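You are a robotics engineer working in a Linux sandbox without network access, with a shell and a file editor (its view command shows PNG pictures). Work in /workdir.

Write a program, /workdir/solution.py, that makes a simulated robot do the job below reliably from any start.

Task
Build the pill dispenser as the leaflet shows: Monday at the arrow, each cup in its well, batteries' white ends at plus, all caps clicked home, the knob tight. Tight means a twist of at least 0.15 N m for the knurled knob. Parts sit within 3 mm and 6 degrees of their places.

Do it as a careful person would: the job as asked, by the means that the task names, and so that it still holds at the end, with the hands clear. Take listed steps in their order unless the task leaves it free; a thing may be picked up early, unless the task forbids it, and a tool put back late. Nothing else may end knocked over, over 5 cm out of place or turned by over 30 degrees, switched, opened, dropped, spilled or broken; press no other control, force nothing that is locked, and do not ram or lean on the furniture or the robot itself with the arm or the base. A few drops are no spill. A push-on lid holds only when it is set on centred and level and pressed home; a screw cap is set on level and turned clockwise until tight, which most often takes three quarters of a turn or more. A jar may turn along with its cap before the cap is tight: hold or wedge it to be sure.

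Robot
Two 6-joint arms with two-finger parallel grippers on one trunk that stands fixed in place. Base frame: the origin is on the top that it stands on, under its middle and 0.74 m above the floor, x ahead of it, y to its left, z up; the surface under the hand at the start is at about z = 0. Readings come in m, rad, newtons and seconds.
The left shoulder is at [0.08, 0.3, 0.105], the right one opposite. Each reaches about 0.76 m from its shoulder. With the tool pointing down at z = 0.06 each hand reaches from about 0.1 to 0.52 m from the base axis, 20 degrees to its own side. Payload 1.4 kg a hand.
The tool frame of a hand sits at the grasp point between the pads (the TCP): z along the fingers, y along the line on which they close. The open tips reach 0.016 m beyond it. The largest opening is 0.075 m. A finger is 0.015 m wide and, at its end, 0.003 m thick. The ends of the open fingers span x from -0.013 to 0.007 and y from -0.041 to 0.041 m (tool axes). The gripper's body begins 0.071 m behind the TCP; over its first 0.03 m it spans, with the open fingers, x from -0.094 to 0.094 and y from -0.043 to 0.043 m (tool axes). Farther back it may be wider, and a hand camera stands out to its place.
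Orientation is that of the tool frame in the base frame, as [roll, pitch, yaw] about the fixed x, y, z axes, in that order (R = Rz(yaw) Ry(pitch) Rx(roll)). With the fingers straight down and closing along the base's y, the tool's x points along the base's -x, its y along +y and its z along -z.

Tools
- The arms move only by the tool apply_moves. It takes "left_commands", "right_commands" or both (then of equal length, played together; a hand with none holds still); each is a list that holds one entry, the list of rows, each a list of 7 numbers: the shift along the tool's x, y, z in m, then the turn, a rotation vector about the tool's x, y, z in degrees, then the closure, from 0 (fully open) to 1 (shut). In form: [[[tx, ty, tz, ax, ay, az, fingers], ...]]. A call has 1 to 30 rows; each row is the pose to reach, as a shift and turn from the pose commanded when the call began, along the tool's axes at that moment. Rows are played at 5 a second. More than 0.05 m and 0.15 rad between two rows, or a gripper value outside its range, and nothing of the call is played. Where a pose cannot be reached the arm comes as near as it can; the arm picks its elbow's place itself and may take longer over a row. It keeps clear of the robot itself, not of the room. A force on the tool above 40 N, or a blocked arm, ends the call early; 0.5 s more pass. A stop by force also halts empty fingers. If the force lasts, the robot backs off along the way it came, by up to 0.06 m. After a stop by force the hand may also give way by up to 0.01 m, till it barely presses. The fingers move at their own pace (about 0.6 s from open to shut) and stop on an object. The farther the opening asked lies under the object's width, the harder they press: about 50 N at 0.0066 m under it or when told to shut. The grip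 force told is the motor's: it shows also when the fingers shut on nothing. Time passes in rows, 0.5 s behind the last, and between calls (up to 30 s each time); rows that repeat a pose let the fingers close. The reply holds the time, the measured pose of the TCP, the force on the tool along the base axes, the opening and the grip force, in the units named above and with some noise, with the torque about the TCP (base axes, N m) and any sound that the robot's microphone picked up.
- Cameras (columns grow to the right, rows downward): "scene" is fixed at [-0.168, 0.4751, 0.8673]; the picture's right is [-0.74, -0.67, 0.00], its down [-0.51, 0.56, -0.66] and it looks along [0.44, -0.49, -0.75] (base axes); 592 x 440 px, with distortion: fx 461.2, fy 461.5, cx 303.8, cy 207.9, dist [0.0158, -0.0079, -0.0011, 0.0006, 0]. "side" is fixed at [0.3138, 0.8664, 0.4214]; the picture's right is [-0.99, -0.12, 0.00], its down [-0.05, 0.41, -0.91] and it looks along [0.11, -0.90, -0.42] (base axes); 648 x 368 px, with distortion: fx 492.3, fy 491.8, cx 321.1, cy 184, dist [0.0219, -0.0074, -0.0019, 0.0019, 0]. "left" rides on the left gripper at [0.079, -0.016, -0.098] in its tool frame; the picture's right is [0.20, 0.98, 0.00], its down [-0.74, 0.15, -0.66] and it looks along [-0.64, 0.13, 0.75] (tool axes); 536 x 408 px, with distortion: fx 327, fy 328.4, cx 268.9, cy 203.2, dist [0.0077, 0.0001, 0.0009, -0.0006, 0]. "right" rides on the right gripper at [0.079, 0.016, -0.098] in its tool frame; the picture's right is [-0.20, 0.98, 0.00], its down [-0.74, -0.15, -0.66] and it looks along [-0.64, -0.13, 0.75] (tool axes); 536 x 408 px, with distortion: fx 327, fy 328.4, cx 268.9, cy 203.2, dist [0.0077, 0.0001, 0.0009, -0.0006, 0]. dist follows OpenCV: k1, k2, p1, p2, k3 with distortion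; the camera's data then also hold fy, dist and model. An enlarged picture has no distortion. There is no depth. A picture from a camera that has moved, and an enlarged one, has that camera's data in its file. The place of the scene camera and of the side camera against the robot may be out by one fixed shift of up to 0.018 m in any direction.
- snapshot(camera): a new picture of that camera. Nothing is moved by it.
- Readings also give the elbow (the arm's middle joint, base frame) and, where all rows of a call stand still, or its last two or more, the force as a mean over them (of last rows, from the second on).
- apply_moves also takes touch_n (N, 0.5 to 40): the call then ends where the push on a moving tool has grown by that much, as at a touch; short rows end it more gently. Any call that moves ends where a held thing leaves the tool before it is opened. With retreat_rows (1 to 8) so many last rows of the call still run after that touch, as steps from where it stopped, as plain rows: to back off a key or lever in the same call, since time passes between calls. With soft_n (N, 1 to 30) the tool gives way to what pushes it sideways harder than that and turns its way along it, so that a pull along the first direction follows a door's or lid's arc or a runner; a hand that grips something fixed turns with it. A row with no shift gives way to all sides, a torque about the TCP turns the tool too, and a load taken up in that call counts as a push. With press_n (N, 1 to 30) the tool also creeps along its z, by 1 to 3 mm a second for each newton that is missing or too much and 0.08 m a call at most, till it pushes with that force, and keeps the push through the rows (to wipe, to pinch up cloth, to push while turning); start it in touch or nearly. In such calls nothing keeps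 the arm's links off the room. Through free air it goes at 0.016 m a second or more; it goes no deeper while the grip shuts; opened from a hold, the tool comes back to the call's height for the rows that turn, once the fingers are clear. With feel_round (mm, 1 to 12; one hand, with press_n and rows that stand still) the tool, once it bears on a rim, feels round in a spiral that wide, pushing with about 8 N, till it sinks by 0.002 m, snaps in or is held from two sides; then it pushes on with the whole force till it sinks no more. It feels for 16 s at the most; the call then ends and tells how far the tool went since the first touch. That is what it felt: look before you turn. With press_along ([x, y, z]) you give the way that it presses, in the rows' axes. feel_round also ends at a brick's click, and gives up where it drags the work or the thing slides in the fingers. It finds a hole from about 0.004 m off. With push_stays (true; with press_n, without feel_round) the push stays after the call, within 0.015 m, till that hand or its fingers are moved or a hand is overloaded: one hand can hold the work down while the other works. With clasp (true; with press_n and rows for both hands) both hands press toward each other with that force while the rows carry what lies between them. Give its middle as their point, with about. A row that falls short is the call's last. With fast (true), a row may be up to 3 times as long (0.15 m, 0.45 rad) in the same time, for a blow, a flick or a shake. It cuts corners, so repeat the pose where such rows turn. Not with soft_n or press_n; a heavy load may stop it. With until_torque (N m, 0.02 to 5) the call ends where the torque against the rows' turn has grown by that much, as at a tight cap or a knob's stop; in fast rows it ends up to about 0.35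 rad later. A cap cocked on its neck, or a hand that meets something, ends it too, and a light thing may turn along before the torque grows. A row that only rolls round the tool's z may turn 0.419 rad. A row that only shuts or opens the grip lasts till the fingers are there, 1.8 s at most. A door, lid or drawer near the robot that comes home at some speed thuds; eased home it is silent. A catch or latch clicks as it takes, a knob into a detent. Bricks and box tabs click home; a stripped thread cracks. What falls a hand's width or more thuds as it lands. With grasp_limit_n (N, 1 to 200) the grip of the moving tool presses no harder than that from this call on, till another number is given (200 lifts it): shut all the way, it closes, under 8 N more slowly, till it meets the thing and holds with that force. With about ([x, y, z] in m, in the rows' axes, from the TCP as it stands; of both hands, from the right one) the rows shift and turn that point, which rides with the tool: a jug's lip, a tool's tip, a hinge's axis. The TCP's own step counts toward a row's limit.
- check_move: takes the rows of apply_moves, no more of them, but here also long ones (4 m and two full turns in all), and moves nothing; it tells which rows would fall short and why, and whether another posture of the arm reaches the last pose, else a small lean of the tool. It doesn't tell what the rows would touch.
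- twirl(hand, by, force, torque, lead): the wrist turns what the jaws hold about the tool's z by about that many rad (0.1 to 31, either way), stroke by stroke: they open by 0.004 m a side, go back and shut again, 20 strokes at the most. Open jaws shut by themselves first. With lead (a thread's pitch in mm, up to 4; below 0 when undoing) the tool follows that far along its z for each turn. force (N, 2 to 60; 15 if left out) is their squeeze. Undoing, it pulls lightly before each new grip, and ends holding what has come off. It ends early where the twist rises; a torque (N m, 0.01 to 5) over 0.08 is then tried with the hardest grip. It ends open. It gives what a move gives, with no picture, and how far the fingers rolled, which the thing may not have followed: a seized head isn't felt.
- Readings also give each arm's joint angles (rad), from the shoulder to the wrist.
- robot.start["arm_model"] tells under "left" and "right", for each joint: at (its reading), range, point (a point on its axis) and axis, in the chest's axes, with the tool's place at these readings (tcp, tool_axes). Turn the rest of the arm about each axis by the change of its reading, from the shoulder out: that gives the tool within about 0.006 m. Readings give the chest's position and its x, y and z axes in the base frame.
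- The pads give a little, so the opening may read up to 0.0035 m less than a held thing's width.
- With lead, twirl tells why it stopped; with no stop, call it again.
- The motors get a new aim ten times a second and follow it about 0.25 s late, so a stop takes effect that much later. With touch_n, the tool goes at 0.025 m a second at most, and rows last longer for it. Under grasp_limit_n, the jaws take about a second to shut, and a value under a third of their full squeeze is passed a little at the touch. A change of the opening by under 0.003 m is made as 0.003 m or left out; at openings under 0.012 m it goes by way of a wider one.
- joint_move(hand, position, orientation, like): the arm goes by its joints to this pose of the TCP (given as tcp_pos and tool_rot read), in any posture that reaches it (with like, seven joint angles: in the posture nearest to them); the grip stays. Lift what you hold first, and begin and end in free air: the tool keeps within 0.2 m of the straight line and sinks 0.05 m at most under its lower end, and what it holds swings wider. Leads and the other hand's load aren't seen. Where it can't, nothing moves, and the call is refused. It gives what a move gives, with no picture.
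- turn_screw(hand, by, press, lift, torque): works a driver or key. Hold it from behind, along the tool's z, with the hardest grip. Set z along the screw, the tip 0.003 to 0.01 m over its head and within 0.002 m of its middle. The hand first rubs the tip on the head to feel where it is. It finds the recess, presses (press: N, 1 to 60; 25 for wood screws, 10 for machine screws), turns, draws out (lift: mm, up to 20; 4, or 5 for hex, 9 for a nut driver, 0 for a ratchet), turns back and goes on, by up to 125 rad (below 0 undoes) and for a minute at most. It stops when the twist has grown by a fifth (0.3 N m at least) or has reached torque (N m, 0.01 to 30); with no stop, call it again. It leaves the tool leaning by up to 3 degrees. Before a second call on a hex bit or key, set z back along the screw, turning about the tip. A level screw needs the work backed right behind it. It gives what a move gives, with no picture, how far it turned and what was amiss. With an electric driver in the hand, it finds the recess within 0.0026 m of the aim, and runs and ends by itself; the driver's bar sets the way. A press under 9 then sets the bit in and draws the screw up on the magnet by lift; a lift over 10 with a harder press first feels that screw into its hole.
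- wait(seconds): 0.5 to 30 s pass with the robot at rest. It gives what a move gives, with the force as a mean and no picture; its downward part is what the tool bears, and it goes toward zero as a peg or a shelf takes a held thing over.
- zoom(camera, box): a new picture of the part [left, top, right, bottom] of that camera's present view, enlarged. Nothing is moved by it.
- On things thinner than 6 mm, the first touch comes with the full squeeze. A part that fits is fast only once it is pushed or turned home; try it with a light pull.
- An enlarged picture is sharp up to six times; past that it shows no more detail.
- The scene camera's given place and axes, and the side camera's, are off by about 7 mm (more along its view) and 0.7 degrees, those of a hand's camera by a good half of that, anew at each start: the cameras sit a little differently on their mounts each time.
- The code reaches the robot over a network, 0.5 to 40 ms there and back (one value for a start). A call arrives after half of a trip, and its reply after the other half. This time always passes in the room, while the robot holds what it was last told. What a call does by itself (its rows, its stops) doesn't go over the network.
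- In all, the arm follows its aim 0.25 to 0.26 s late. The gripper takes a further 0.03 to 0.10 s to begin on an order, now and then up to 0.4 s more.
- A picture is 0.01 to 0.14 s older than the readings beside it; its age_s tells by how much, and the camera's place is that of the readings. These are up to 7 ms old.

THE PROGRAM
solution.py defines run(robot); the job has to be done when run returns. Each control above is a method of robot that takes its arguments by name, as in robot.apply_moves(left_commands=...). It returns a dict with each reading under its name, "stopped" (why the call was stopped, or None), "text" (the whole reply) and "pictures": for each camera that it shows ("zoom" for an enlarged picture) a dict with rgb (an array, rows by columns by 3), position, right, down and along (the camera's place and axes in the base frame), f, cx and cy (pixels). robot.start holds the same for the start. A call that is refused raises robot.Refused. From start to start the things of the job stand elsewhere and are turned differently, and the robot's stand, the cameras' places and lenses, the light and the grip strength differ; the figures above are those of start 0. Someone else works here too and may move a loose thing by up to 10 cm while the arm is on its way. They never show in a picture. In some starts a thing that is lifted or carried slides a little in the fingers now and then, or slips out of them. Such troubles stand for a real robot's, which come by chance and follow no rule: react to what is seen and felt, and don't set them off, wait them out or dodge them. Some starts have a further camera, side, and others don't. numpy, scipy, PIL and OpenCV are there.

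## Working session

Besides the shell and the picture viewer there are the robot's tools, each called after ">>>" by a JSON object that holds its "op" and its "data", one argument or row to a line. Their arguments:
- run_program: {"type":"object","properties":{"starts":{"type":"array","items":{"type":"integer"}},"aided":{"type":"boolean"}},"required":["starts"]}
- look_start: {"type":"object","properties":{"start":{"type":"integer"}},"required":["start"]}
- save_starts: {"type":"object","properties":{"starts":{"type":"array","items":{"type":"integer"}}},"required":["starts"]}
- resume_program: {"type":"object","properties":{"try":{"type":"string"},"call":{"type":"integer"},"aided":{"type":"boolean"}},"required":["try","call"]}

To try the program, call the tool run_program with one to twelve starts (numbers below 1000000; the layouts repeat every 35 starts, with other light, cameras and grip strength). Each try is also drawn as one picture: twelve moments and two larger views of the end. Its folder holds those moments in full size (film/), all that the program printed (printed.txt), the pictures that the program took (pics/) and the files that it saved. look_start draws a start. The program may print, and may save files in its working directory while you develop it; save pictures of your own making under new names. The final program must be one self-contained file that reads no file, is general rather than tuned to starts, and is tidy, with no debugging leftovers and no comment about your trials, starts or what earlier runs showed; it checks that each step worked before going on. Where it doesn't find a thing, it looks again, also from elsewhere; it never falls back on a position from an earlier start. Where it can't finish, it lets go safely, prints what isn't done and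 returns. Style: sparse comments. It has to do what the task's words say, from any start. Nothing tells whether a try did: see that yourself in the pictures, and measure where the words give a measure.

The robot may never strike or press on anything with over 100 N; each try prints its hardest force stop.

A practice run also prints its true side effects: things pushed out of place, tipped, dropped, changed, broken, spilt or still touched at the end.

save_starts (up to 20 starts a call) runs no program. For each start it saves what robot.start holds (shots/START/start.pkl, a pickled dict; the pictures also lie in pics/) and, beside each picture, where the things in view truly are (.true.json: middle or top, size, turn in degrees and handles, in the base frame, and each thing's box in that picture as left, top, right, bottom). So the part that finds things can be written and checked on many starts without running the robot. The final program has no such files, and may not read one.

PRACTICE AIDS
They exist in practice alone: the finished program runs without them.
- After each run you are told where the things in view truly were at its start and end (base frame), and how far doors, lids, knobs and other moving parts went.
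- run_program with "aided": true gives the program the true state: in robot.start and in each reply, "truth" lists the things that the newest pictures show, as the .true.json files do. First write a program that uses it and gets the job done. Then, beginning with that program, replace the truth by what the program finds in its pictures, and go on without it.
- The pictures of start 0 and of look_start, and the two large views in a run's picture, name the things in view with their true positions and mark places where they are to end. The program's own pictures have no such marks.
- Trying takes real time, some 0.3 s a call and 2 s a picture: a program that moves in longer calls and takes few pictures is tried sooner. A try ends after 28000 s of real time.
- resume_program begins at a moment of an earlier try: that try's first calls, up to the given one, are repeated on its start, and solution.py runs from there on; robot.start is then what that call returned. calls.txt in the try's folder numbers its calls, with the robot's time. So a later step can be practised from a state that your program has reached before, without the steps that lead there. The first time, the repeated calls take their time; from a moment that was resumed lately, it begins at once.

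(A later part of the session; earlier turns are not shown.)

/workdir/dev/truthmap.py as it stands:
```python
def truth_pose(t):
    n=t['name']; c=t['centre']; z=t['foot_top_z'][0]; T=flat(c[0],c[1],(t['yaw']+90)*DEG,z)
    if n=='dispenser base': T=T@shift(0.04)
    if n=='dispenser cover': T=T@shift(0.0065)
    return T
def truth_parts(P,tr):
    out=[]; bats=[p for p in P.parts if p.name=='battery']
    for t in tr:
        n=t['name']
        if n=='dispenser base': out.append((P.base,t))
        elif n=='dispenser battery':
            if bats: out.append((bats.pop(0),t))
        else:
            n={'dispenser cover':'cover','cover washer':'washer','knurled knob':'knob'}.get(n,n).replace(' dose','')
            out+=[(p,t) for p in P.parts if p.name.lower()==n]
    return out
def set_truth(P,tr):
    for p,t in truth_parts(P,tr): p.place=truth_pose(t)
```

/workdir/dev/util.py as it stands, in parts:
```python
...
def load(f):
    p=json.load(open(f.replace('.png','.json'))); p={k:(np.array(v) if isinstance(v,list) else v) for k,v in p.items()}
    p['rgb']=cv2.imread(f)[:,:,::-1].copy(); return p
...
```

```bash
cd /workdir && cat src/70_watch.py src/75_search.py
```

```text
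# ---------------------------------------------------------------- looking

class Watcher(Planner):
    """Keeps the places of things, and the arms' errors, up to date from pictures."""

    def __init__(self, robot):
        super().__init__(robot)
        self.marks = []  # (name, pose) of a large part for each spell in which it stood still
        self.sightings = []  # (arm, mark, joint angles, pose before the camera, doubt)

    def scenery(self, arm, part, raised=0.0):
        """What may hide a part from this arm's camera, if the arm has to reckon with the table as raised by so much."""
        held = [] if arm.load in (None, part) else placed(arm.load.solids, arm.pose @ arm.grip)
        return placed(self.things([part]), shift(z=raised)) + held + placed(LEAFLET, self.bench)

    def without_arms(self, view):
        for arm in self.arms:
            for centre, radius in zip(*arm.balls(arm.q, arm.gap)):
                if view.depth(centre) > 0.15:
                    view.hide(centre[None], 0.8 * radius)
        return view

    def learn(self):
        """Fits the arms' errors and the marks' poses to all sightings; returns how badly each one fits."""
        who, marks, q, seen, doubts = map(np.array, zip(*self.sightings))
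        whiten = np.linalg.inv(np.linalg.cholesky(doubts))

        def misses(x):
            poses, drifts = np.empty_like(seen), []
            for k, arm in enumerate(self.arms):
                bias = USUAL + SPREAD * x[17 * k:17 * k + 17]
                poses[who == k] = arm.pose_at(q[who == k], bias) @ arm.mount(bias) @ seen[who == k]
                drifts += list(arm.drift(bias) / (2.5 * MM))
            off = whiten @ between(flat(*x[34:].reshape(-1, 3)[marks].T), poses)[..., None]
            return np.r_[off.ravel(), x[:34], drifts]

        start = [(arm.bias - USUAL) / SPREAD for arm in self.arms] + [np.r_[T[:2, 3], yaw_of(T)] for _, T in self.marks]
        best = least_squares(misses, np.concatenate(start), method='lm', x_scale='jac', max_nfev=600)
        for k, arm in enumerate(self.arms):
            arm.bias = USUAL + SPREAD * best.x[17 * k:17 * k + 17]
        self.marks = [(name, flat(*x)) for (name, _), x in zip(self.marks, best.x[34:].reshape(-1, 3))]
        return norm(best.fun[:6 * len(q)].reshape(-1, 6))

    def note(self, arm, view, part, fit):
        """Takes a fit of a large part as a sighting; one that doesn't agree with the earlier ones starts a new spell."""
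        spells = [k for k, (name, _) in enumerate(self.marks) if name == part.name]
        doubt = fit.doubt + leeway(fit.T, view.hand, [0.4] * 3, [0.12] * 3)
        before = [a.bias for a in self.arms]
        for mark in spells[-1:] + [len(self.marks)]:
            marks = list(self.marks)
            self.marks += [(part.name, levelled(fit.T))] * (mark == len(marks))
            self.sightings.append((self.arms.index(arm), mark, view.q, inv(view.T) @ fit.T, doubt))
            if self.learn().max() < 6:
                part.place = self.marks[mark][1]
                return True
            self.sightings.pop()
            self.marks, self.arms[0].bias, self.arms[1].bias = marks, *before
        return False

    def calibrate(self, arm, mark):
        """Learns the errors of the arm's readings from several views of one large part; returns the views."""
        self.give_way(arm)
        views, good = [], 0
        while good < 6 and len(views) < 10:
            T, cost = self.viewpoints(arm, apply(mark.pose, mark.corners.mean(0)), (0.22, 0.28, 0.35, 0.45),
                                      (-15, 0, 10, 20, 30, 45, 60), (-20, 0, 20))
            if not len(T):
                return views
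            cost += T[:, 2, 2] > -0.8
            if views:
                apart = norm((arm.joints_for(T)[:, None] - [view.q for view in views]) * [1, 1, 1, 1.5, 2, 0.7]).min(1)
                cost -= 2 * np.minimum(apart, 1.2)
            self.travel(arm, T[cost.argmin()])
            picture = arm.view().picture
            if len(arm.finger_views) < 5:
                arm.find_fingers(picture)
            views.append(self.without_arms(arm.view_of(picture)))
            fit = self.relocate(arm, views[-1], mark, 0.07 if len(views) < 3 else 0.03)
            good += fit.score > 0.5 and self.note(arm, views[-1], mark, fit)
        if good < 4:
            raise Trouble(f'the {mark.name} is not seen well enough')
        return views

    @staticmethod
    def loose_fit(view, solids, T, around):
        """Fits a large model, with slack for an arm whose errors are not known yet."""
        doubt = leeway(T, view.T, [2] * 3, [5] * 3) + leeway(T, T, [20, 20, 10], [1, 1, 10])
        return Fit([view], solids, T, doubt, around, 8, Fit([view], solids, T, doubt, around, 14).T)

    def relocate(self, arm, view, part, reach):
        solids, around = self.whole(part), self.scenery(arm, part)
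        starts = slide(view, solids, part.pose @ flat(0, 0, np.array([0, -8, 8]) * DEG), reach, around, 2)
        return max((self.loose_fit(view, solids, T, around) for _, T in starts), key=lambda fit: fit.score,
                   default=Fit([], solids, part.pose, np.eye(6)))

    def refit(self, arm, views, part, guess, mm, degrees, height=0.2, lean=0.1):
        """Fits a part that stands on the table or in its seat, about as far off its guessed place as that."""
        solids, around, view = self.whole(part), self.scenery(arm, part, (guess - part.pose)[2, 3]), views[0]
        doubt = leeway(guess, view.hand, [0.6] * 3, [0.25] * 3) + leeway(guess, guess, [mm, mm, height], [lean, lean, degrees])
        starts = [guess]
        if mm > 2:
            turns = np.array([0, -1, 1])[:3 if degrees > 3 else 1] * degrees * DEG
            starts += [T for _, T in slide(view, solids, guess @ flat(0, 0, turns), 2.5 * mm * MM, around)]
        fits = [Fit(views, solids, guess, doubt, around, 12, start) for start in starts]
        return Fit(views, solids, guess, doubt, around, 6, max(fits, key=lambda fit: fit.score).T)

    def refit_grip(self, arm, view, mm, degrees):
        """Fits the held part in the hand."""
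        part, around = arm.load, self.scenery(arm, arm.load)
        guess, pinch = view.hand @ arm.grip, view.hand @ shift(*PINCH)
        roll = degrees if part is self.washer else 0.3
        doubt = leeway(guess, pinch, [mm, 0.3, mm], [roll, degrees, roll])
        doubt += leeway(guess, guess, [0] * 3, [0, 0, degrees if part.turns and not part.ways else 0.5])
        starts = [guess]
        if mm > 1:
            swung = pinch @ frame(ry(np.array([0, -1, 1, -2, 2]) * degrees * DEG)) @ inv(pinch) @ guess
            starts += [T for _, T in slide(view, part.solids, swung, 2.5 * mm * MM, around, 2)]
        fits = [Fit([view], part.solids, guess, doubt, around, 12, start) for start in starts]
        return Fit([view], part.solids, guess, doubt, around, 6, max(fits, key=lambda fit: fit.score).T)

    def sight_grip(self, arm, view):
        """Follows the held part in the fingers; a slide is believed only where the picture clearly shows it."""
        firm, slid = self.refit_grip(arm, view, 0.4, 0.5), self.refit_grip(arm, view, 3, 6)
        arm.grip = inv(view.hand) @ (slid if slid.score > max(firm.score + 0.15, 0.4) else firm).T

    def look_at(self, part):
        """A steep view of a part from a free hand."""
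        middle, options = apply(part.pose, part.corners.mean(0)), []
        for arm in (arm for arm in self.arms if arm.load is None):
            T, cost = self.viewpoints(arm, middle, (0.22, 0.27, 0.33, 0.42), (-30, -15, 0, 15, 30), (-20, 0, 20))
            options += [(cost[k] + 0.2 * self.random.random(), arm, T[k]) for k in np.argsort(cost)[:3]]
        for _, arm, T in sorted(options, key=lambda option: option[0]):
            try:
                self.give_way(arm)
                self.travel(arm, T, 0.004)
                return arm, self.without_arms(arm.view(part.hull(part.pose, 0.04)))
            except NoWay:
                continue
        raise NoWay('no view of the ' + part.name)

    def inspect(self, part):
        """Fixes the place of a large part; the cover's yaw shows in its window and tab alone."""
        arm, view = self.look_at(part)
        fit = self.relocate(arm, view, part, 0.045)
        if part is self.cover and fit.score > 0.25:
            turned = fit.T @ flat(0, 0, np.arange(0, 360, 4) * DEG)
            for vote, T in slide(view, window_and_tab(), turned, 4 * MM, placed(part.solids[:4], fit.T)):
                fit = self.refit(arm, [view], part, frame(T[:3, :3], fit.T[:3, 3]), 1.5, 3)
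        if fit.score < 0.33:
            raise Lost(part)
        part.place = levelled(fit.T, part.place[2, 3])



SURE, LIKELY = 0.5, 0.33


class Searcher(Watcher):
    """Finds things whose place is not known."""

    def __init__(self, robot):
        super().__init__(robot)
        self.lost = set()
        self.fixed_cameras = {camera: picture['rgb'].shape[1::-1] for camera, picture in robot.start['pictures'].items()
                              if camera in ('scene', 'side')}

    def overview(self, camera):
        """A picture from a fixed camera."""
        reply = self.robot.zoom(camera=camera, box=[0, 0, *self.fixed_cameras[camera]])
        return self.without_arms(View(reply['pictures']['zoom']))

    def find_bench(self, view):
        """Places the bench by its leaflet, with slack for the fixed camera's error."""
        poses = flat(*np.meshgrid([0.42, 0.52, 0.62], np.arange(-0.5, 0.51, 0.1))).reshape(-1, 4, 4)
        fits = [Fit([view], LEAFLET, T, leeway(T, T, [30, 30, 0.2], [0.1, 0.1, 3]) + leeway(T, view.T, [5] * 3, [0.5] * 3),
                    reach=10) for _, T in slide(view, LEAFLET, poses, 0.08, keep=6)]
        best = max(fits, key=lambda fit: fit.score * np.sqrt(fit.count), default=None)
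        if best is not None and best.score > 0.45:
            self.bench = levelled(best.T)
            self.room = MOUNTINGS + placed(BENCH, self.bench)
            self.room += [solid for y in (-0.03, 0.03) for solid in placed(LEAFLET, self.bench @ shift(-0.035, y))]

    def refit_bench(self, views):
        views = [view for view in views if len(Edges(view, LEAFLET, self.bench)) > 25]
        doubt, T = leeway(self.bench, self.bench, [20, 20, 0.5], [0.05, 0.05, 2]), self.bench
        for reach in (24, 16, 8):
            fit = Fit(views, LEAFLET, self.bench, doubt, reach=reach, start=T)
            T = fit.T
        if fit.score > 0.35:
            self.bench = levelled(T)
            self.room = MOUNTINGS + placed(BENCH, self.bench)

    def table(self):
        """Points of the table on which parts may lie, and how likely each is to hold one."""
        grid = vector(*np.meshgrid(np.arange(-0.53, 0.15, 0.03), np.arange(-0.52, 0.57, 0.03)), 0.015).reshape(-1, 3)
        cells = apply(self.bench, grid)
        inner = (abs(grid[:, :2] - [-0.2, 0.02]) < [0.26, 0.47]).all(1)
        free = distance_to(MOUNTINGS + placed(BENCH, self.bench), cells, 0.01) > 0
        return cells[free], np.where(inner, 1.0, 0.25)[free]

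    def shown(self, view, cells):
        """Which cells a view shows well."""
        sight_lines = cells + np.linspace(0.05, 0.6, 12)[:, None, None] * (view.eye - cells)
        free = distance_to(MOUNTINGS + placed(LEAFLET, self.bench), sight_lines, 0.02).min(0) > 0.005
        return free & self.in_sight(view, apply(inv(view.T), cells), view.eye - cells) & view.shows(view.pixel(cells), 0)

    @staticmethod
    def in_sight(lens, local, away):
        share = (lens.f * local[..., :2] / np.maximum(local[..., 2:], 1e-3) + lens.centre) / lens.size
        beside_fingers = abs(share[..., 0] - 0.5) > 0.9 * (share[..., 1] - 0.25)
        return (abs(share - 0.5) < 0.44).all(-1) & beside_fingers & (norm(away) < 0.55) & (unit(away)[..., 2] > 0.5)

    def sweep(self, cells, weights):
        """Yields views from the free hands, each time of the weightiest cells that have not been seen yet."""
        closeness = np.exp(-(norm(cells[:, None] - cells) / 0.12) ** 2)
        arm = None
        while weights.sum() > 1:
            aim = (closeness @ weights * (weights > 0)).argmax()
            options = []
            for seer in (seer for seer in self.arms if seer.load is None):
                T, cost = self.viewpoints(seer, cells[aim], (0.25, 0.32, 0.4, 0.5), (-30, -15, 0, 15), (-20, 0, 20))
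                if len(T):
                    camera = T @ seer.mount()
                    seen = self.in_sight(Camera(seer.lens, np.eye(4)), apply(inv(camera), cells), camera[:, None, :3, 3] - cells)
                    cost = 0.3 * cost - seen @ weights / (closeness[aim] @ weights) + 0.15 * self.random.random(len(T))
                    options.append((cost.min() + 0.4 * (seer is not arm), seer, T[cost.argmin()]))
            weights = weights * (1 - 0.7 * closeness[aim])
            if options:
                _, arm, T = min(options, key=lambda option: option[0])
                try:
                    self.give_way(arm)
                    self.travel(arm, T, 0.004)
                except NoWay:
                    continue
                view = self.without_arms(arm.view())
                weights = weights * ~self.shown(view, cells)
                yield view

    def examine(self, view, part, point):
        """Tries the part with its patch at that point; returns how well it fits, and its pose."""
        _, radius, middle = part.patch
        count = int(min(1500 * part.radius, 35) / part.turns) + 1 if part.turns else 1
        poses = flat(*point[:2], np.arange(count) / count * 2 * np.pi / max(part.turns, 1), point[2]) @ shift(*-middle)
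        solids, around, finds = self.whole(part), self.things([part]), [(0.0, None)]
        for vote, T in slide(view, solids, poses, 0.65 * radius, around, 2):
            if vote < 0.15:
                continue
            if part is self.base:
                fit = self.loose_fit(view, solids, T, around)
            else:
                doubt = leeway(T, T, [8, 8, 0.2], [0.1, 0.1, 6 * bool(part.turns) + 0.01])
                fit = Fit([view], solids, T, doubt + leeway(T, view.T, [1] * 3, [0.3] * 3), around, 6)
            shown = view.shows(view.pixel(apply(fit.T, part.corners))).mean() / (0.6 if part is self.base else 0.85)
            finds.append((fit.score * min(shown, 1) * colour_match(view, part, fit.T), levelled(fit.T, T[2, 3])))
        return max(finds, key=lambda find: find[0])

    def plausible(self, view, middle, level, footprint):
        """Whether there is room to stand on that level, and nothing known is between the camera and `middle`."""
        solids = MOUNTINGS + placed(BENCH, self.bench) + self.things()
        sight_line = middle + np.linspace(0.003, 0.3, 100)[:, None] * unit(view.eye - middle)
        free = distance_to(solids, np.r_[vector(*footprint.T[:2], level + 2 * MM), sight_line], 0.01).min() > 0
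        if level > MM:
            return free and distance_to(solids, vector(*middle[:2], level - MM), 0.01) < 0
        return free and (abs(apply(inv(self.bench), middle)[:2] - [-0.2, 0.02]) < [0.38, 0.62]).all()

    def allot(self, finds, parts):
        """Shares the sites of the finds out among the parts so that they fit best in all; returns the least score."""
        sites, best = [], {}
        for score, name, T, view in sorted(finds, key=lambda find: -find[0]):
            part = next((part for part in parts if part.name == name), None)
            if part and self.plausible(view, apply(T, part.patch[2]), T[2, 3], apply(T, 0.7 * part.balls[:, :3])):
                near = [k for k, site in enumerate(sites) if norm(site - T[:2, 3]) < 0.028]
                sites += [] if near else [T[:2, 3]]
                best.setdefault((near[0] if near else len(sites) - 1, name), (score, T))
        table = np.array([[best.get((k, part.name), [0])[0] for k in range(len(sites) + len(parts))] for part in parts])
        rows, columns = linear_sum_assignment(table, maximize=True)
        for part, k in zip(parts, columns):
            part.place = best.get((k, part.name), (0, None))[1]
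        return table[rows, columns].min()

    def spot(self, views, parts, levels=(0.0,)):
        """Looks for these parts in one view after the other, and returns the views; those not found get no place."""
        groups = [[part for part in parts if (part.radius > 0.06) == large] for large in (True, False)]
        finds, used = [], []
        for view in views:
            least = 1
            used.append(view)
            for part in parts:
                part.place = None
            for group in filter(None, groups):
                for part, level in itertools.product({part.name: part for part in group}.values(), levels):
                    settled = [apply(T, part.patch[2]) for score, name, T, _ in finds if name == part.name and score > 0.65]
                    points = [p for p in patches(view, part.patch, level) if self.plausible(view, p, level, p[None])
                              and all(norm(p - earlier) > 1.2 * part.patch[1] for earlier in settled)]
                    for point in points[:3] if part.radius < 0.06 or not settled else []:
                        score, T = self.examine(view, part, point)
                        finds += [(score, part.name, T, view)] * int(score > LIKELY)
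                least = min(least, self.allot(finds, group))
            if least > SURE:
                break
        return used

    def find(self, part):
        """Looks for one part round its last place, also on top of wide things; failing that, for all loose parts."""
        cells, weights = self.table()
        near = 0 if part.place is None else norm(cells[:, :2] - part.place[:2, 3]) < 0.12 + part.radius / 2
        tops = {round(s.T[2, 3] + s.z[1], 3) for s in self.things([part]) if s.reach > 0.04 + part.radius and not s.bore}
        overviews = map(self.overview, self.fixed_cameras if part is self.base else ())
        self.spot(itertools.chain(overviews, self.sweep(cells, 0.1 * weights + near)), [part], {0.0, STAND} | tops)
        if part.place is None and part is not self.base:
            self.spot(self.sweep(cells, weights), self.loose_parts())
        if part.place is None:
            raise Missing(f'the {part.name} is not to be found')

    def locate(self, part):
        """Finds a part again if it was missed."""
        if part in self.lost or part.place is None:
            self.find(part)
            self.lost.discard(part)
            if part is self.base:
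                self.inspect(part)

    def loose_parts(self):
        return [part.carrier or part for part in self.parts if not part.home and not self.holder(part)]

    def survey(self):
        """Finds the bench and the base, learns the arms' errors there, and finds the parts."""
        for camera in [*self.fixed_cameras] * 2:
            if self.bench is None:
                self.find_bench(self.overview(camera))
            for arm in self.arms:
                self.rest(arm)
        if self.bench is None:
            raise Trouble('the leaflet is not to be found')
        self.find(self.base)
        album, (cells, weights) = {arm: self.calibrate(arm, self.base) for arm in self.arms}, self.table()
        for arm, views in album.items():
            for view in views:
                view.T = arm.pose_at(view.q) @ arm.mount()
                weights = weights * (1 - 0.7 * self.shown(view, cells))
        self.refit_bench(self.spot(itertools.chain(*album.values(), self.sweep(cells, weights)), self.loose_parts()))
```

```bash
cd /workdir && cat dev/trace.py dev/hooks.py dev/x9.py dev/build.sh; wc runs/033_start55/log.txt; grep -n "^!!" runs/033_start55/log.txt | cut -c1-200
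```

```text
T0 = time.time(); FITS = []
def force(job, arm): return np.array(job.robot.last[arm.hand + '_force'])
def wrap_method(cls, name, after=None, before=None):
    f = getattr(cls, name)
    def g(self, *a, **k):
        if before: before(self, *a, **k)
        r = f(self, *a, **k)
        if after: after(self, r, *a, **k)
        return r
    setattr(cls, name, g)

def snap(job, views, fit, tag):
    for v, k in zip(views, 'abcdefgh'): cv2.imwrite('fit_%03d%s_%s.jpg' % (job.robot.n, k, tag.replace(' ', '')), draw(v, [fit]))

def true_step(job, part):
    a, b = true_of(job, part), true_of(job, part.host)
    return None if a is None or b is None else inv(b) @ a

def true_rel(job, part):
    a, b = true_of(job, part), true_of(job, part.host)
    return '' if a is None or b is None else 'TRUE ' + fmt(between(part.seat, inv(b) @ a))

def pack(v): return dict(pic={**v.picture, 'rgb': cv2.imencode('.jpg', v.rgb, [cv2.IMWRITE_JPEG_QUALITY, 96])[1]}, T=v.T, hand=v.hand, hidden=np.packbits(v.hidden))
def record(job, kind, arm, views, part, args, fit):
    with open('fits.pkl', 'ab') as f:
        pickle.dump(dict(kind=kind, n=job.robot.n, views=[pack(v) for v in views], part=([job.base] + job.parts).index(part) if part in [job.base] + job.parts else part.name, args=args, T=fit.T, score=fit.score, bench=job.bench, stand=job.stand.place, off_stand=job.washer.carrier is None, rel=None if part.host is None and arm.load is None else true_step(job, arm.load or part),
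                         places=[(p.place, p.home) for p in [job.base] + job.parts], load=None if arm.load is None else job.parts.index(arm.load), grip=arm.grip), f)

def t_refit(job, fit, arm, views, part, guess, *a):
    log('  %d refit %s %.2f n %d' % (job.robot.n, part.name, fit.score, fit.count), fmt(between(guess, fit.T))); snap(job, views, fit, part.name)
    record(job, 'refit', arm, views, part, (guess,) + a, fit)
def t_grip(job, fit, arm, view, mm, *a):
    log('  %d grip%s %.2f n %d' % (job.robot.n, ' loose' * (mm > 1), fit.score, fit.count), fmt(between(arm.grip, inv(view.hand) @ fit.T)), 'gap %.1f' % (arm.gap / MM)); snap(job, [view], fit, 'held' + 'loose' * (mm > 1))
    if mm < 1: record(job, 'grip', arm, [view], arm.load, (mm,) + a, fit)
wrap_method(Watcher, 'refit', t_refit); wrap_method(Watcher, 'refit_grip', t_grip)
wrap_method(Planner, 'next_move', lambda job, r, part: log('##', part.name, r[0].hand, 'tilt %.0f' % (TILTS[r[0].choice[2]] / DEG), 'shunned', len(r[0].shunned), 'final', r[2], 'call', job.robot.n, 't %.0f real %.0f cpu %.0f' % (job.robot.last['t'], time.time() - T0, time.process_time())))
wrap_method(Handler, 'grasp', lambda job, r, arm, part, m=None: log('  took: gap %.1f' % (arm.gap / MM), 'grip vs plan', fmt(between(inv(m[0] if m else grasps(part)[arm.choice[1:]]), arm.grip))))
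wrap_method(Planner, 'makeshift_move', lambda job, r, part: log('## makeshift', part.name, r[0].hand, fmt(between(tool((0, 0, 0), yaw_of(r[1] @ frame(FLIP))), r[1])), 'yaw %.0f' % (yaw_of(r[1] @ frame(FLIP)) / DEG), r[2:], 'shunned', len(r[0].shunned), 'call', job.robot.n))
wrap_method(Handler, 'put_down', lambda job, r, arm, pose: log('  put down at', pose[:2, 3], 'call', job.robot.n))
wrap_method(Job, 'stays', lambda job, r, *a: log('  stays', r))
wrap_method(Searcher, 'find', lambda job, r, part: log('  found', part.name, part.place[:2, 3], 'call', job.robot.n))
wrap_method(Job, 'sight_seat', lambda job, r, arm, *a: log('    seen rel', fmt(between(np.eye(4), inv(r) @ arm.pose @ arm.grip)), true_rel(job, arm.load)))
wrap_method(Handler, 'lower', lambda job, r, arm, T, h, free=False: log('  %d lower %s' % (job.robot.n, r), 'to %.1f' % (h[-1] / MM), fmt(between(T, arm.pose)), force(job, arm)))
_push = Arm.push
def push(arm, F):
    p = arm.pose; _push(arm, F); log('  push', F, fmt(between(p, arm.pose)))
Arm.push = push


# ================= DEV HOOKS
import pickle, time, os, sys, traceback
np.set_printoptions(precision=2, suppress=True, linewidth=200)
exec(open('/workdir/dev/truthmap.py').read())


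class Spy:
    def __init__(s, robot):
        s.robot, s.start, s.Refused, s.n, s.truth, s.last, s.texts = robot, robot.start, robot.Refused, 0, robot.start.get('truth', []), robot.start, []
    def __getattr__(s, name):
        f = getattr(s.robot, name)
        def call(**k):
            s.n += 1
            r = f(**k)
            if r.get('truth') and r.get('pictures'): s.truth = r['truth']
            if 't' in r: s.last = r
            extra = [l for l in r['text'].split('\n') if not any(l.startswith(p) for p in ('t:', 'left_', 'right_', 'chest', 'pictur', 'Pictur')) and 'joints allow' not in l]
            if name not in ('zoom', 'snapshot') and (name != 'check_move' or 'fall short' in r['text']) and any(e.strip() for e in extra): log('   [%d %s] %s' % (s.n, name, ' | '.join(e for e in extra if e.strip())[:400]))
            return r
        return call

LOG = open('log.txt', 'w')
def log(*a):
    print(*a, file=LOG, flush=True)

def true_of(job, part):
    c = [truth_pose(t) for p, t in truth_parts(job, job.robot.truth) if p.name == part.name]
    held = [a for a in job.arms if a.load is part]
    at = held[0].pose @ held[0].grip if held else part.pose
    return min(c, key=lambda T: norm(T[:3, 3] - at[:3, 3])) if c else None

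def fmt(step): return '[%5.1f %5.1f %5.1f | %4.1f %4.1f %5.1f]' % (*(step[:3] / MM), *(step[3:] / DEG))

def draw(view, fits):
    im = view.rgb[:, :, ::-1].copy()
    cs, _ = cv2.findContours(view.hidden, cv2.RETR_LIST, cv2.CHAIN_APPROX_SIMPLE); cv2.drawContours(im, cs, -1, (255, 128, 0), 1)
    for f in fits:
        for e in f.edges:
            if e.view is not view: continue
            for p, k in zip(view.pixel(apply(f.T, e.local)), e.misses(f.T, 1.5)[1]):
                cv2.circle(im, tuple(np.round(p * 16).astype(int)), 16, (0, 255, 0) if k > 0.4 else (255, 0, 255), -1, cv2.LINE_AA, 4)
    return im

def dump(job, name):
    st = dict(n=job.robot.n, sightings=job.sightings, marks=job.marks, bench=job.bench, room=[(s.__dict__) for s in job.room], cams=job.fixed_cameras, stand=job.stand.place, off_stand=job.washer.carrier is None,
              parts=[(p.place, p.home) for p in [job.base] + job.parts],
              arms=[{k: (job.parts.index(v) if isinstance(v, Part) else v) for k, v in a.__dict__.items() if k not in ('robot', 'finger_views')} for a in job.arms])
    pickle.dump(st, open('state_%s.pkl' % name, 'wb')); log('== state', name, 'call', job.robot.n, 't %.0f' % job.robot.last['t'])

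def undump(job, path):
    st = pickle.load(open(path, 'rb')); job.bench = st['bench']; job.sightings, job.marks = st['sightings'], st['marks']; job.robot.n = st['n']
    job.fixed_cameras = st.get('cams', {'scene': (592, 440)}); job.room = []; job.stand.place = st['stand']
    for d in st['room']:
        s = Solid.__new__(Solid); s.__dict__.update(d); job.room.append(s)
    for p, (a, b) in zip([job.base] + job.parts, st['parts']): p.place, p.home = a, b
    if job.washer.home or st.get('off_stand'): job.washer.carrier = None
    for a, d in zip(job.arms, st['arms']):
        a.__dict__.update(d); a.load = None if a.load is None else job.parts[a.load]

def stub_survey(job):
    set_truth(job, job.robot.truth)
    v = View(job.robot.start['pictures']['scene'])
    job.bench = flat(0.53, slide(v, LEAFLET, [flat(0.53, job.base.pose[1, 3])], 0.1)[0][1][1, 3])

def note_trouble(self, e, **k): log('!!', repr(e), '>'.join(x.name for x in traceback.extract_tb(e.__traceback__) if x.name != 'g'), 'call', self.robot.n)
wrap_method(Job, 'recover', before=note_trouble)
_follow = Arm.follow
def follow(arm, poses, **k):
    _follow(arm, poses, **k)
    if 'until_torque' in k: log('  stroke', arm.robot.n, len(poses), fmt(between(poses[-1], arm.pose)), (arm.aim - arm.q)[5] / DEG, arm.robot.last[arm.hand + '_torque'], arm.cut_short)
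Arm.follow = follow
_persist = Job.persist
def persist(job, step, *parts):
    if RESUME and step == job.survey:
        undump(job, RESUME); [a.take(job.robot.start) for a in job.arms]; return
    if parts and job.parts.index(parts[0]) not in WHICH: return
    r = _persist(job, step, *parts)
    if r: note_trouble(job, r); log('GAVE UP')
    elif step == job.survey: report(job); dump(job, 'survey')
    elif parts: log('  done', true_rel(job, parts[0])); dump(job, str(job.parts.index(parts[0])) + 't' * (step == job.tighten))
    return r
Job.persist = persist
_run = run
def run(robot):
    try: _run(Spy(robot))
    except Exception: log(traceback.format_exc()); print('CRASH')
    log('END real %.0f cpu %.0f' % (time.time() - T0, time.process_time()))
RESUME = None; WHICH = range(16)

def report(job):
    log('bench', job.bench[:2, 3] / MM, yaw_of(job.bench) / DEG, len(job.marks))
    tr = truth_parts(job, job.robot.start.get('truth', []))
    for p in [job.base] + job.parts:
        c = [truth_pose(t) for q, t in tr if q.name == p.name]
        log('  ', p.name, None if p.pose is None else fmt(min((between(T, p.pose) for T in c), key=lambda d: norm(d[:3]))) if c else p.pose[:2, 3])
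#!/bin/bash
cd /workdir; (for f in src/*.py; do cat $f; done; for f in "$@"; do cat dev/$f.py; done) > solution.py; python -c "compile(open('/workdir/solution.py').read(),'s','exec')"
python /workdir/dev/names.py
 1372 12904 70489 runs/033_start55/log.txt
3:!! Trouble('stopped on the way') persist>survey>spot>sweep>travel call 95
82:!! Trouble("the hand doesn't get to its place") persist>fit_in>fetch>grasp>centre call 276
104:!! Trouble("the hand doesn't get to its place") persist>fit_in>fetch>grasp>centre call 313
213:!! Trouble('something is in the way') persist>fit_in>fetch>grasp>approach call 473
333:!! Trouble("the hand doesn't get to its place") persist>fit_in>fetch>grasp>centre call 653
354:!! Trouble("the hand doesn't get to its place") persist>fit_in>fetch>grasp>centre call 688
375:!! Trouble("the hand doesn't get to its place") persist>fit_in>fetch>grasp>centre call 723
409:!! Trouble('something is in the way') persist>fit_in>insert>approach call 773
433:!! Trouble("the hand doesn't get to its place") persist>fit_in>insert>centre call 805
445:!! Trouble('something is in the way') persist>fit_in>insert>approach call 819
557:!! Trouble('something is in the way') persist>fit_in>insert>approach call 979
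582:!! Trouble("the hand doesn't get to its place") persist>fit_in>insert>centre call 1013
599:!! Trouble('something is in the way') persist>fit_in>insert>approach call 1037
663:!! Trouble("the hand doesn't get to its place") persist>fit_in>insert>centre call 1132
690:!! Trouble("the hand doesn't get to its place") persist>fit_in>insert>centre call 1170
705:!! Trouble('something is in the way') persist>fit_in>insert>approach call 1190
836:!! Trouble('something is in the way') persist>fit_in>insert>approach call 1375
865:!! Trouble('something is in the way') persist>fit_in>insert>approach call 1411
924:!! Trouble("the hand doesn't get to its place") persist>fit_in>insert>centre call 1489
1241:!! Trouble('something is in the way') persist>fit_in>fetch>grasp>approach call 1914
1251:!! Trouble('something is in the way') persist>fit_in>fetch>grasp>approach call 1930
1263:!! Trouble('something is in the way') persist>fit_in>fetch>grasp>approach call 1950
1273:!! Trouble('something is in the way') persist>fit_in>fetch>grasp>approach call 1966
1297:!! Trouble("the hand doesn't get to its place") persist>fit_in>fetch>grasp>centre call 2007
1311:!! Trouble('something is in the way') persist>fit_in>fetch>grasp>approach call 2031
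1330:!! Trouble('something is in the way') persist>fit_in>fetch>grasp>approach call 2062
1340:!! Trouble('something is in the way') persist>fit_in>fetch>grasp>approach call 2078
1367:!! Trouble("the hand doesn't get to its place") persist>fit_in>fetch>grasp>centre call 2125
```

```bash
cd /workdir && sed -n 1,4p runs/033_start55/log.txt | cut -c1-300; sed -n 22,125p runs/033_start55/log.txt | cut -c1-200; sed -n 1228,1372p runs/033_start55/log.txt | grep -v refit | cut -c1-170
```

```text
  found base [ 0.42 -0.03] call 9
   [95 apply_moves] the right forearm leant on something, up to 14 N | stops so far: 1 | stopped in row 7 (right hand): the arm was blocked; the commanded pose is now the measured one
!! Trouble('stopped on the way') persist>survey>spot>sweep>travel call 95
  found base [ 0.42 -0.03] call 97
   [165 apply_moves] stops so far: 1
   [168 apply_moves] stops so far: 1
   [172 apply_moves] stops so far: 1
   [175 apply_moves] stops so far: 1
   [179 apply_moves] stops so far: 1
   [183 apply_moves] stops so far: 1
   [187 apply_moves] stops so far: 1
   [190 apply_moves] stops so far: 1
   [194 apply_moves] stops so far: 1
   [198 apply_moves] stops so far: 1
   [201 apply_moves] stops so far: 1
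   [205 apply_moves] stops so far: 1
   [208 apply_moves] stops so far: 1
   [212 apply_moves] stops so far: 1
   [215 apply_moves] stops so far: 1
   [219 apply_moves] stops so far: 1
   [223 apply_moves] stops so far: 1
   [227 apply_moves] stops so far: 1
   [230 apply_moves] stops so far: 1
   [234 apply_moves] stops so far: 1
   [238 apply_moves] stops so far: 1
   [241 apply_moves] stops so far: 1
bench [526.78 -11.08] -0.12416345564188262 1
   base [  2.9   0.4   0.0 |  0.0  0.0  -0.3]
   battery [  3.7  -0.3   0.0 |  0.0  0.0  -0.2]
   battery [  0.8  -0.2   0.0 |  0.0  0.0  -1.1]
   alarm lens [ -1.2   2.5   0.0 |  0.0  0.0 -64.0]
   battery hatch [ -0.4   1.2  -0.0 |  0.0  0.0   0.2]
   cup wheel [  4.3   1.7   0.0 |  0.0  0.0  -0.3]
   Wednesday cup [ -2.9  -1.2  -0.0 |  0.0  0.0  71.0]
   Tuesday cup [  4.8  -5.0   0.0 |  0.0  0.0  -9.0]
   Monday cup [  0.9   0.4  -0.0 |  0.0  0.0  32.0]
   Sunday cup [  1.3   0.2  -0.0 |  0.0  0.0  -6.0]
   Saturday cup [  0.2   0.7   0.0 |  0.0  0.0 -43.0]
   Friday cup [  1.4   2.7  -0.0 |  0.0  0.0  66.0]
   Thursday cup [  0.9   1.0  -0.0 |  0.0  0.0 -62.0]
   cover [ -1.4  -1.3   0.0 |  0.0  0.0  -0.4]
   washer [  1.2  -0.8  -0.0 |  0.0  0.0  -0.4]
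   knob [0.51 0.34]
   window lid [ -3.7   0.0   0.0 | -0.0 -0.0 -91.1]
== state survey call 242 t 387
   [245 apply_moves] stops so far: 1
## battery left tilt 0 shunned 0 final False call 247 t 396 real 928 cpu 162
   [250 apply_moves] stops so far: 1
  251 refit battery 0.80 n 116 [ -1.5  -0.7  -1.9 |  0.0  0.0   0.0]
   [253 apply_moves] stops so far: 1
   [255 apply_moves] stops so far: 1
   [257 apply_moves] stops so far: 1
   [259 apply_moves] stops so far: 1
   [261 apply_moves] stops so far: 1
  261 lower True to 16.2 [  4.2  -3.5  21.0 | -0.6 -0.6   0.3] [ 1.5 -2.1  1.8]
  262 refit battery 0.71 n 163 [ -0.3   0.8   0.1 |  0.1  0.0   0.3]
   [264 apply_moves] stops so far: 1
   [266 apply_moves] stops so far: 1
   [268 apply_moves] stops so far: 1
   [270 apply_moves] stops so far: 1
  270 lower True to 1.5 [  2.8  -4.2   3.3 | -0.4 -0.3   0.0] [-1.5  2.3  1.2]
   [272 apply_moves] stops so far: 1
   [274 apply_moves] stops so far: 1
   [276 apply_moves] stops so far: 1
!! Trouble("the hand doesn't get to its place") persist>fit_in>fetch>grasp>centre call 276
   [278 apply_moves] stops so far: 1
   [280 apply_moves] stops so far: 1
## battery left tilt 0 shunned 1 final False call 282 t 412 real 961 cpu 167
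   [285 apply_moves] stops so far: 1
  286 refit battery 0.80 n 116 [  0.3  -0.5  -1.7 |  0.0  0.0  -0.3]
   [288 apply_moves] stops so far: 1
   [290 apply_moves] stops so far: 1
   [292 apply_moves] stops so far: 1
   [294 apply_moves] stops so far: 1
   [296 apply_moves] stops so far: 1
   [298 apply_moves] stops so far: 1
  298 lower True to 16.2 [  3.4  -3.7  19.0 | -0.4 -0.2   0.0] [-0.4 -1.   2.4]
  299 refit battery 0.71 n 163 [  0.4  -0.2   0.6 |  0.0  0.0   0.1]
   [301 apply_moves] stops so far: 1
   [303 apply_moves] stops so far: 1
   [305 apply_moves] stops so far: 1
   [307 apply_moves] stops so far: 1
  307 lower True to 1.5 [  2.5  -4.1   5.2 | -0.2 -0.5  -0.1] [0.2 0.1 1. ]
   [309 apply_moves] stops so far: 1
   [311 apply_moves] stops so far: 1
   [313 apply_moves] stops so far: 1
!! Trouble("the hand doesn't get to its place") persist>fit_in>fetch>grasp>centre call 313
   [315 apply_moves] stops so far: 1
   [317 apply_moves] stops so far: 1
   [320 apply_moves] stops so far: 1
## battery right tilt 20 shunned 0 final False call 322 t 437 real 996 cpu 171
   [325 apply_moves] stops so far: 1
  326 refit battery 0.81 n 130 [  1.3   2.2   1.6 |  0.0  0.0   0.0]
   [328 apply_moves] stops so far: 1
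   [330 apply_moves] stops so far: 1
   [332 apply_moves] stops so far: 1
   [334 apply_moves] stops so far: 1
  334 lower True to 16.2 [  0.3  -1.0  13.5 | -0.1 -0.0   0.1] [3.5 7.  1.5]
  335 refit battery 0.59 n 180 [ -0.3  -0.3   1.6 |  0.0  0.0  -0.0]
   [337 apply_moves] stops so far: 1
   [339 apply_moves] stops so far: 1
   [341 apply_moves] stops so far: 1
  341 lower True to 1.5 [ -0.0  -1.2  -0.0 | -0.3  0.2  -0.2] [2.7 4.8 0.3]
   [343 apply_moves] stops so far: 1
   [345 apply_moves] stops so far: 1
   [346 apply_moves] stops so far: 1
  347 refit battery 0.60 n 75 [  0.3  -1.3  -0.9 |  0.0  0.0   0.6]
  took: gap 13.1 grip vs plan [ -2.1   0.4  -0.3 | -0.6 -0.4  -0.1]
   [1898 apply_moves] stops so far: 1
   [1900 apply_moves] stops so far: 1
  stays True
  done TRUE [  0.1   0.0  -0.2 |  0.0  0.0  28.0]
== state 7 call 1901 t 1196
   [1904 apply_moves] stops so far: 1
## Sunday cup left tilt 12 shunned 0 final True call 1906 t 1200 real 2398 cpu 225
   [1909 apply_moves] stops so far: 1
   [1912 apply_moves] stops so far: 1
   [1914 apply_moves] stops so far: 1
  1914 lower False to 20.0 [  3.5  -4.4  64.6 | -0.9 -0.4   0.2] [-0.3  0.9  0.9]
!! Trouble('something is in the way') persist>fit_in>fetch>grasp>approach call 1914
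## Sunday cup left tilt 12 shunned 1 final True call 1916 t 1206 real 2407 cpu 225
   [1919 apply_moves] stops so far: 1
   [1922 apply_moves] stops so far: 1
   [1924 apply_moves] stops so far: 1
   [1926 apply_moves] stops so far: 1
   [1928 apply_moves] stops so far: 1
   [1930 apply_moves] stops so far: 1
  1930 lower False to 20.0 [  3.3  -6.2  29.9 | -1.3 -0.7   0.1] [-0.2  1.1  0.2]
!! Trouble('something is in the way') persist>fit_in>fetch>grasp>approach call 1930
   [1932 apply_moves] stops so far: 1
   [1934 apply_moves] stops so far: 1
## Sunday cup left tilt 12 shunned 2 final True call 1936 t 1214 real 2417 cpu 226
   [1939 apply_moves] stops so far: 1
   [1942 apply_moves] stops so far: 1
   [1944 apply_moves] stops so far: 1
   [1946 apply_moves] stops so far: 1
   [1948 apply_moves] stops so far: 1
   [1950 apply_moves] stops so far: 1
  1950 lower False to 20.0 [  2.6  -5.7  30.9 | -1.1 -0.7  -0.1] [ 0.6 -0.5  2.3]
!! Trouble('something is in the way') persist>fit_in>fetch>grasp>approach call 1950
   [1952 apply_moves] stops so far: 1
   [1954 apply_moves] stops so far: 1
## Sunday cup left tilt 12 shunned 3 final True call 1956 t 1223 real 2428 cpu 226
   [1959 apply_moves] stops so far: 1
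   [1962 apply_moves] stops so far: 1
   [1964 apply_moves] stops so far: 1
   [1966 apply_moves] stops so far: 1
  1966 lower False to 20.0 [  1.8  -4.7  34.5 | -1.1 -0.4  -0.1] [ 0.  -0.4  1.6]
!! Trouble('something is in the way') persist>fit_in>fetch>grasp>approach call 1966
   [1968 apply_moves] stops so far: 1
   [1970 apply_moves] stops so far: 1
## Sunday cup left tilt 12 shunned 4 final True call 1972 t 1230 real 2437 cpu 226
   [1975 apply_moves] stops so far: 1
   [1978 apply_moves] stops so far: 1
   [1980 apply_moves] stops so far: 1
   [1982 apply_moves] stops so far: 1
   [1984 apply_moves] stops so far: 1
   [1986 apply_moves] stops so far: 1
   [1988 apply_moves] stops so far: 1
  1988 lower True to 20.0 [  2.2  -4.8  24.9 | -0.8 -0.4   0.0] [-0.4 -0.6  1.8]
   [1991 apply_moves] stops so far: 1
   [1993 apply_moves] stops so far: 1
   [1995 apply_moves] stops so far: 1
   [1997 apply_moves] stops so far: 1
   [1999 apply_moves] stops so far: 1
   [2001 apply_moves] stops so far: 1
  2001 lower True to 1.5 [  0.8  -5.6   5.3 | -0.8 -0.3  -0.1] [-1.4  3.2  0.1]
   [2003 apply_moves] stops so far: 1
   [2005 apply_moves] stops so far: 1
   [2007 apply_moves] stops so far: 1
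!! Trouble("the hand doesn't get to its place") persist>fit_in>fetch>grasp>centre call 2007
   [2009 apply_moves] stops so far: 1
   [2011 apply_moves] stops so far: 1
## Sunday cup left tilt 12 shunned 5 final True call 2013 t 1245 real 2458 cpu 227
   [2016 apply_moves] stops so far: 1
   [2019 apply_moves] stops so far: 1
   [2021 apply_moves] stops so far: 1
   [2023 apply_moves] stops so far: 1
   [2025 apply_moves] stops so far: 1
   [2027 apply_moves] stops so far: 1
   [2029 apply_moves] stops so far: 1
   [2031 apply_moves] stops so far: 1
  2031 lower False to 20.0 [  2.7  -6.8  26.1 | -1.3 -0.7  -0.2] [ 1.2 -4.9  1.1]
!! Trouble('something is in the way') persist>fit_in>fetch>grasp>approach call 2031
   [2033 apply_moves] stops so far: 1
   [2035 apply_moves] stops so far: 1
## Sunday cup left tilt 12 shunned 6 final True call 2037 t 1257 real 2475 cpu 228
   [2040 apply_moves] stops so far: 1
   [2043 apply_moves] stops so far: 1
   [2045 apply_moves] stops so far: 1
   [2047 apply_moves] stops so far: 1
   [2049 apply_moves] stops so far: 1
   [2051 apply_moves] stops so far: 1
   [2053 apply_moves] stops so far: 1
   [2055 apply_moves] stops so far: 1
  2055 lower True to 20.0 [  2.4  -5.1  23.9 | -1.1 -0.4   0.0] [-0.2 -1.2  1.4]
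   [2058 apply_moves] stops so far: 1
   [2060 apply_moves] stops so far: 1
   [2062 apply_moves] stops so far: 1
  2062 lower False to 1.5 [  2.1  -6.2  15.8 | -0.9 -0.4  -0.2] [ 0.9 -2.3  1.4]
!! Trouble('something is in the way') persist>fit_in>fetch>grasp>approach call 2062
   [2064 apply_moves] stops so far: 1
   [2066 apply_moves] stops so far: 1
## Sunday cup left tilt 12 shunned 7 final True call 2068 t 1271 real 2494 cpu 228
   [2071 apply_moves] stops so far: 1
   [2074 apply_moves] stops so far: 1
   [2076 apply_moves] stops so far: 1
   [2078 apply_moves] stops so far: 1
  2078 lower False to 20.0 [  1.3  -4.2  34.0 | -0.9 -0.2   0.0] [-0.7 -2.4  2.2]
!! Trouble('something is in the way') persist>fit_in>fetch>grasp>approach call 2078
   [2080 apply_moves] stops so far: 1
   [2082 apply_moves] stops so far: 1
## Sunday cup left tilt 20 shunned 8 final True call 2084 t 1281 real 2508 cpu 229
   [2087 apply_moves] stops so far: 1
   [2090 apply_moves] stops so far: 1
   [2092 apply_moves] stops so far: 1
   [2094 apply_moves] stops so far: 1
   [2096 apply_moves] stops so far: 1
   [2098 apply_moves] stops so far: 1
   [2100 apply_moves] stops so far: 1
   [2102 apply_moves] stops so far: 1
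   [2104 apply_moves] stops so far: 1
  2104 lower True to 20.0 [  2.7  -4.3  23.9 | -1.0 -0.3   0.1] [ 0.2 -0.1  1.8]
   [2107 apply_moves] stops so far: 1
   [2109 apply_moves] stops so far: 1
   [2111 apply_moves] stops so far: 1
   [2113 apply_moves] stops so far: 1
   [2115 apply_moves] stops so far: 1
   [2117 apply_moves] stops so far: 1
   [2119 apply_moves] stops so far: 1
  2119 lower True to 1.5 [  2.1  -4.6   5.1 | -0.7 -0.2  -0.1] [-0.2  0.7  2.6]
   [2121 apply_moves] stops so far: 1
   [2123 apply_moves] stops so far: 1
   [2125 apply_moves] stops so far: 1
!! Trouble("the hand doesn't get to its place") persist>fit_in>fetch>grasp>centre call 2125
GAVE UP
   [2127 apply_moves] stops so far: 1
   [2129 apply_moves] stops so far: 1
   [2132 apply_moves] stops so far: 1
END real 2535 cpu 229
```

```bash
cd /workdir && ls runs/033_start55 | grep -v fit_ | head -40; sed -n 1,5p runs/033_start55/calls.txt | cut -c1-400; sed -n 264,280p runs/033_start55/calls.txt | cut -c1-400; cat runs/033_start55/printed.txt | head
```

```text
calls.txt
film
film.png
fits.pkl
log.txt
pics
printed.txt
solution.py
state_0.pkl
state_1.pkl
state_2.pkl
state_3.pkl
state_4.pkl
state_5.pkl
state_6.pkl
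state_7.pkl
state_survey.pkl
1 0.1 s zoom
2 0.5 s check_move
3 0.5 s check_move
4 3.4 s apply_moves
5 3.5 s check_move
264 405.0 s apply_moves
265 405.0 s check_move
266 405.7 s apply_moves
267 405.7 s check_move
268 406.5 s apply_moves
269 406.5 s check_move
270 407.2 s apply_moves
271 407.2 s check_move
272 407.9 s apply_moves
273 407.9 s check_move
274 408.6 s apply_moves
275 408.7 s check_move
276 409.4 s apply_moves
277 409.4 s check_move
278 410.1 s apply_moves
279 410.1 s check_move
280 411.6 s apply_moves
Gave up, as the hand doesn't get to its place. Not done: fit the Sunday cup, fit the Saturday cup, fit the Friday cup, fit the Thursday cup, fit the cover, fit the washer, fit the knob, tighten the knob, fit the window lid
```

```bash
cd /workdir && python - <<'E'
import pickle,glob,numpy as np
np.set_printoptions(precision=1,suppress=True,linewidth=200)
for d in sorted(glob.glob('runs/033_*')):
    fs=sorted(glob.glob(d+'/state_*.pkl'),key=lambda f:__import__('os').path.getmtime(f))
    st=pickle.load(open(fs[-1],'rb'))
    print(d[5:],' || '.join(str(a['lag'][0]*1e3)+str(a['lag'][1]*1e3) for a in st['arms']))
E
sed -n 84,98p runs/033_start55/calls.txt; ls runs/033_start55/pics | head -40; grep -h "leant\|blocked" runs/03[0-3]*/log.txt | cut -c1-160 | head -30
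```

```text
033_start37 [ 9.1 16.   6.3 12.4  4.9 18. ][ 1.8 10.6 12.1 -2.9  4.   0.9] || [ 5.5 14.1  8.9 11.   5.   7.8][3.  6.4 6.8 2.4 3.7 2.5]
033_start38 [3. 9. 7. 5. 3. 4.][2. 7. 7. 6. 2. 2.] || [ 7.3 10.5  9.3  7.9  0.7 -2.1][-2.4 11.   6.5 -0.3  2.   8.9]
033_start43 [14.4 13.8  5.8 10.2  1.8 15.2][-0.4 -1.8 11.1 -2.7  3.2 -3. ] || [ 0.4 14.3  4.5  7.4  1.3  2.7][ 3.3  4.4  4.1 -0.7  4.6  6.8]
033_start45 [ 5.7  9.2 18.  -1.8 -2.   3.8][-1.8 18.  -3.  13.3  9.5  1.6] || [ 6.3 16.6  0.5  7.5  4.   6.5][-0.2  1.7  9.7  1.1  2.5  1.7]
033_start46 [ 2.8 13.2  5.7  7.   2.3  4.6][1.3 6.5 9.  3.1 4.  2.8] || [ 6.9 13.5 16.6  5.4  3.3  0.5][ 0.2 13.6  3.8  7.4  4.7  5.3]
033_start47 [ 7.3 14.9  5.  10.1 -2.9 15.8][ 2.2 -1.1  9.3  0.7  7.1 -3. ] || [ 3.5 11.4  4.6  4.   3.6  3.4][7.  5.  0.8 1.  8.6 8.4]
033_start49 [ 5.5 16.6  6.   9.5  4.6  4.8][ 0.5 13.2 10.3 -0.3  1.3  1.7] || [ 9.7  5.4 18.  -3.   5.5  7. ][-3.  14.9 -3.  10.9  0.1 -1.7]
033_start51 [ 3.9 10.6  7.5  7.9  5.4  7.4][ 1.5 11.5  4.   3.8  7.3 -1.3] || [ 3.9 16.6  2.1  7.7  2.9  1.9][ 0.5  9.2 10.9 -1.3  6.5  3.3]
033_start54 [ 0.5 16.8  3.4 11.5  7.9  9.3][ 5.5  8.7 10.7 -1.   3.9  0.5] || [ 1.5 15.3  6.   8.   0.3  3.6][6.2 9.4 9.7 2.1 6.8 6.2]
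033_start55 [ 6.9 18.  -3.  18.  -2.   6.1][ 0.   0.8 18.  -3.  11.6  2.4] || [ 4.  15.7  9.3  9.1 11.8  3.9][ 1.9  8.8  8.8  5.1 -3.   5.1]
033_start60 [ 4.7 12.  15.3 18.   7.1 18. ][10.5  9.7  8.5  8.8 -0.9 -3. ] || [ 0.1 11.3  7.5  2.3  8.9 -0.1][ 4.2  5.7 -3.   4.2  5.5  4.5]
033_start67 [ 4.2 14.8 -1.5 11.2  7.9 11.5][ 3.2  8.1 11.3 -3.   1.6 -0.2] || [ 2.4 10.8 12.6  0.5  4.   5.9][ 3.5 14.1  0.7 12.5  6.5  1.7]
84 140.7 s apply_moves
85 140.8 s zoom
86 143.5 s check_move
87 143.5 s check_move
88 147.6 s apply_moves
89 147.6 s check_move
90 147.6 s check_move
91 150.8 s apply_moves
92 150.8 s zoom
93 152.2 s check_move
94 152.2 s check_move
95 154.1 s apply_moves
96 154.1 s zoom
97 155.5 s zoom
98 157.2 s check_move
000_left.json
000_left.png
000_right.json
000_right.png
000_scene.json
000_scene.png
000_side.json
000_side.png
001_zoom.json
001_zoom.png
009_zoom.json
009_zoom.png
010_zoom.json
010_zoom.png
015_zoom.json
015_zoom.png
020_zoom.json
020_zoom.png
024_zoom.json
024_zoom.png
029_zoom.json
029_zoom.png
033_zoom.json
033_zoom.png
038_zoom.json
038_zoom.png
046_zoom.json
046_zoom.png
051_zoom.json
051_zoom.png
055_zoom.json
055_zoom.png
060_zoom.json
060_zoom.png
065_zoom.json
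065_zoom.png
069_zoom.json
069_zoom.png
078_zoom.json
078_zoom.png
   [668 apply_moves] stops so far: 1 | stopped in row 1 (right hand): the arm was blocked (arm near the robot's body); the commanded pose is now the measured on
   [95 apply_moves] the right forearm leant on something, up to 14 N | stops so far: 1 | stopped in row 7 (right hand): the arm was blocked; the commanded pose 
```

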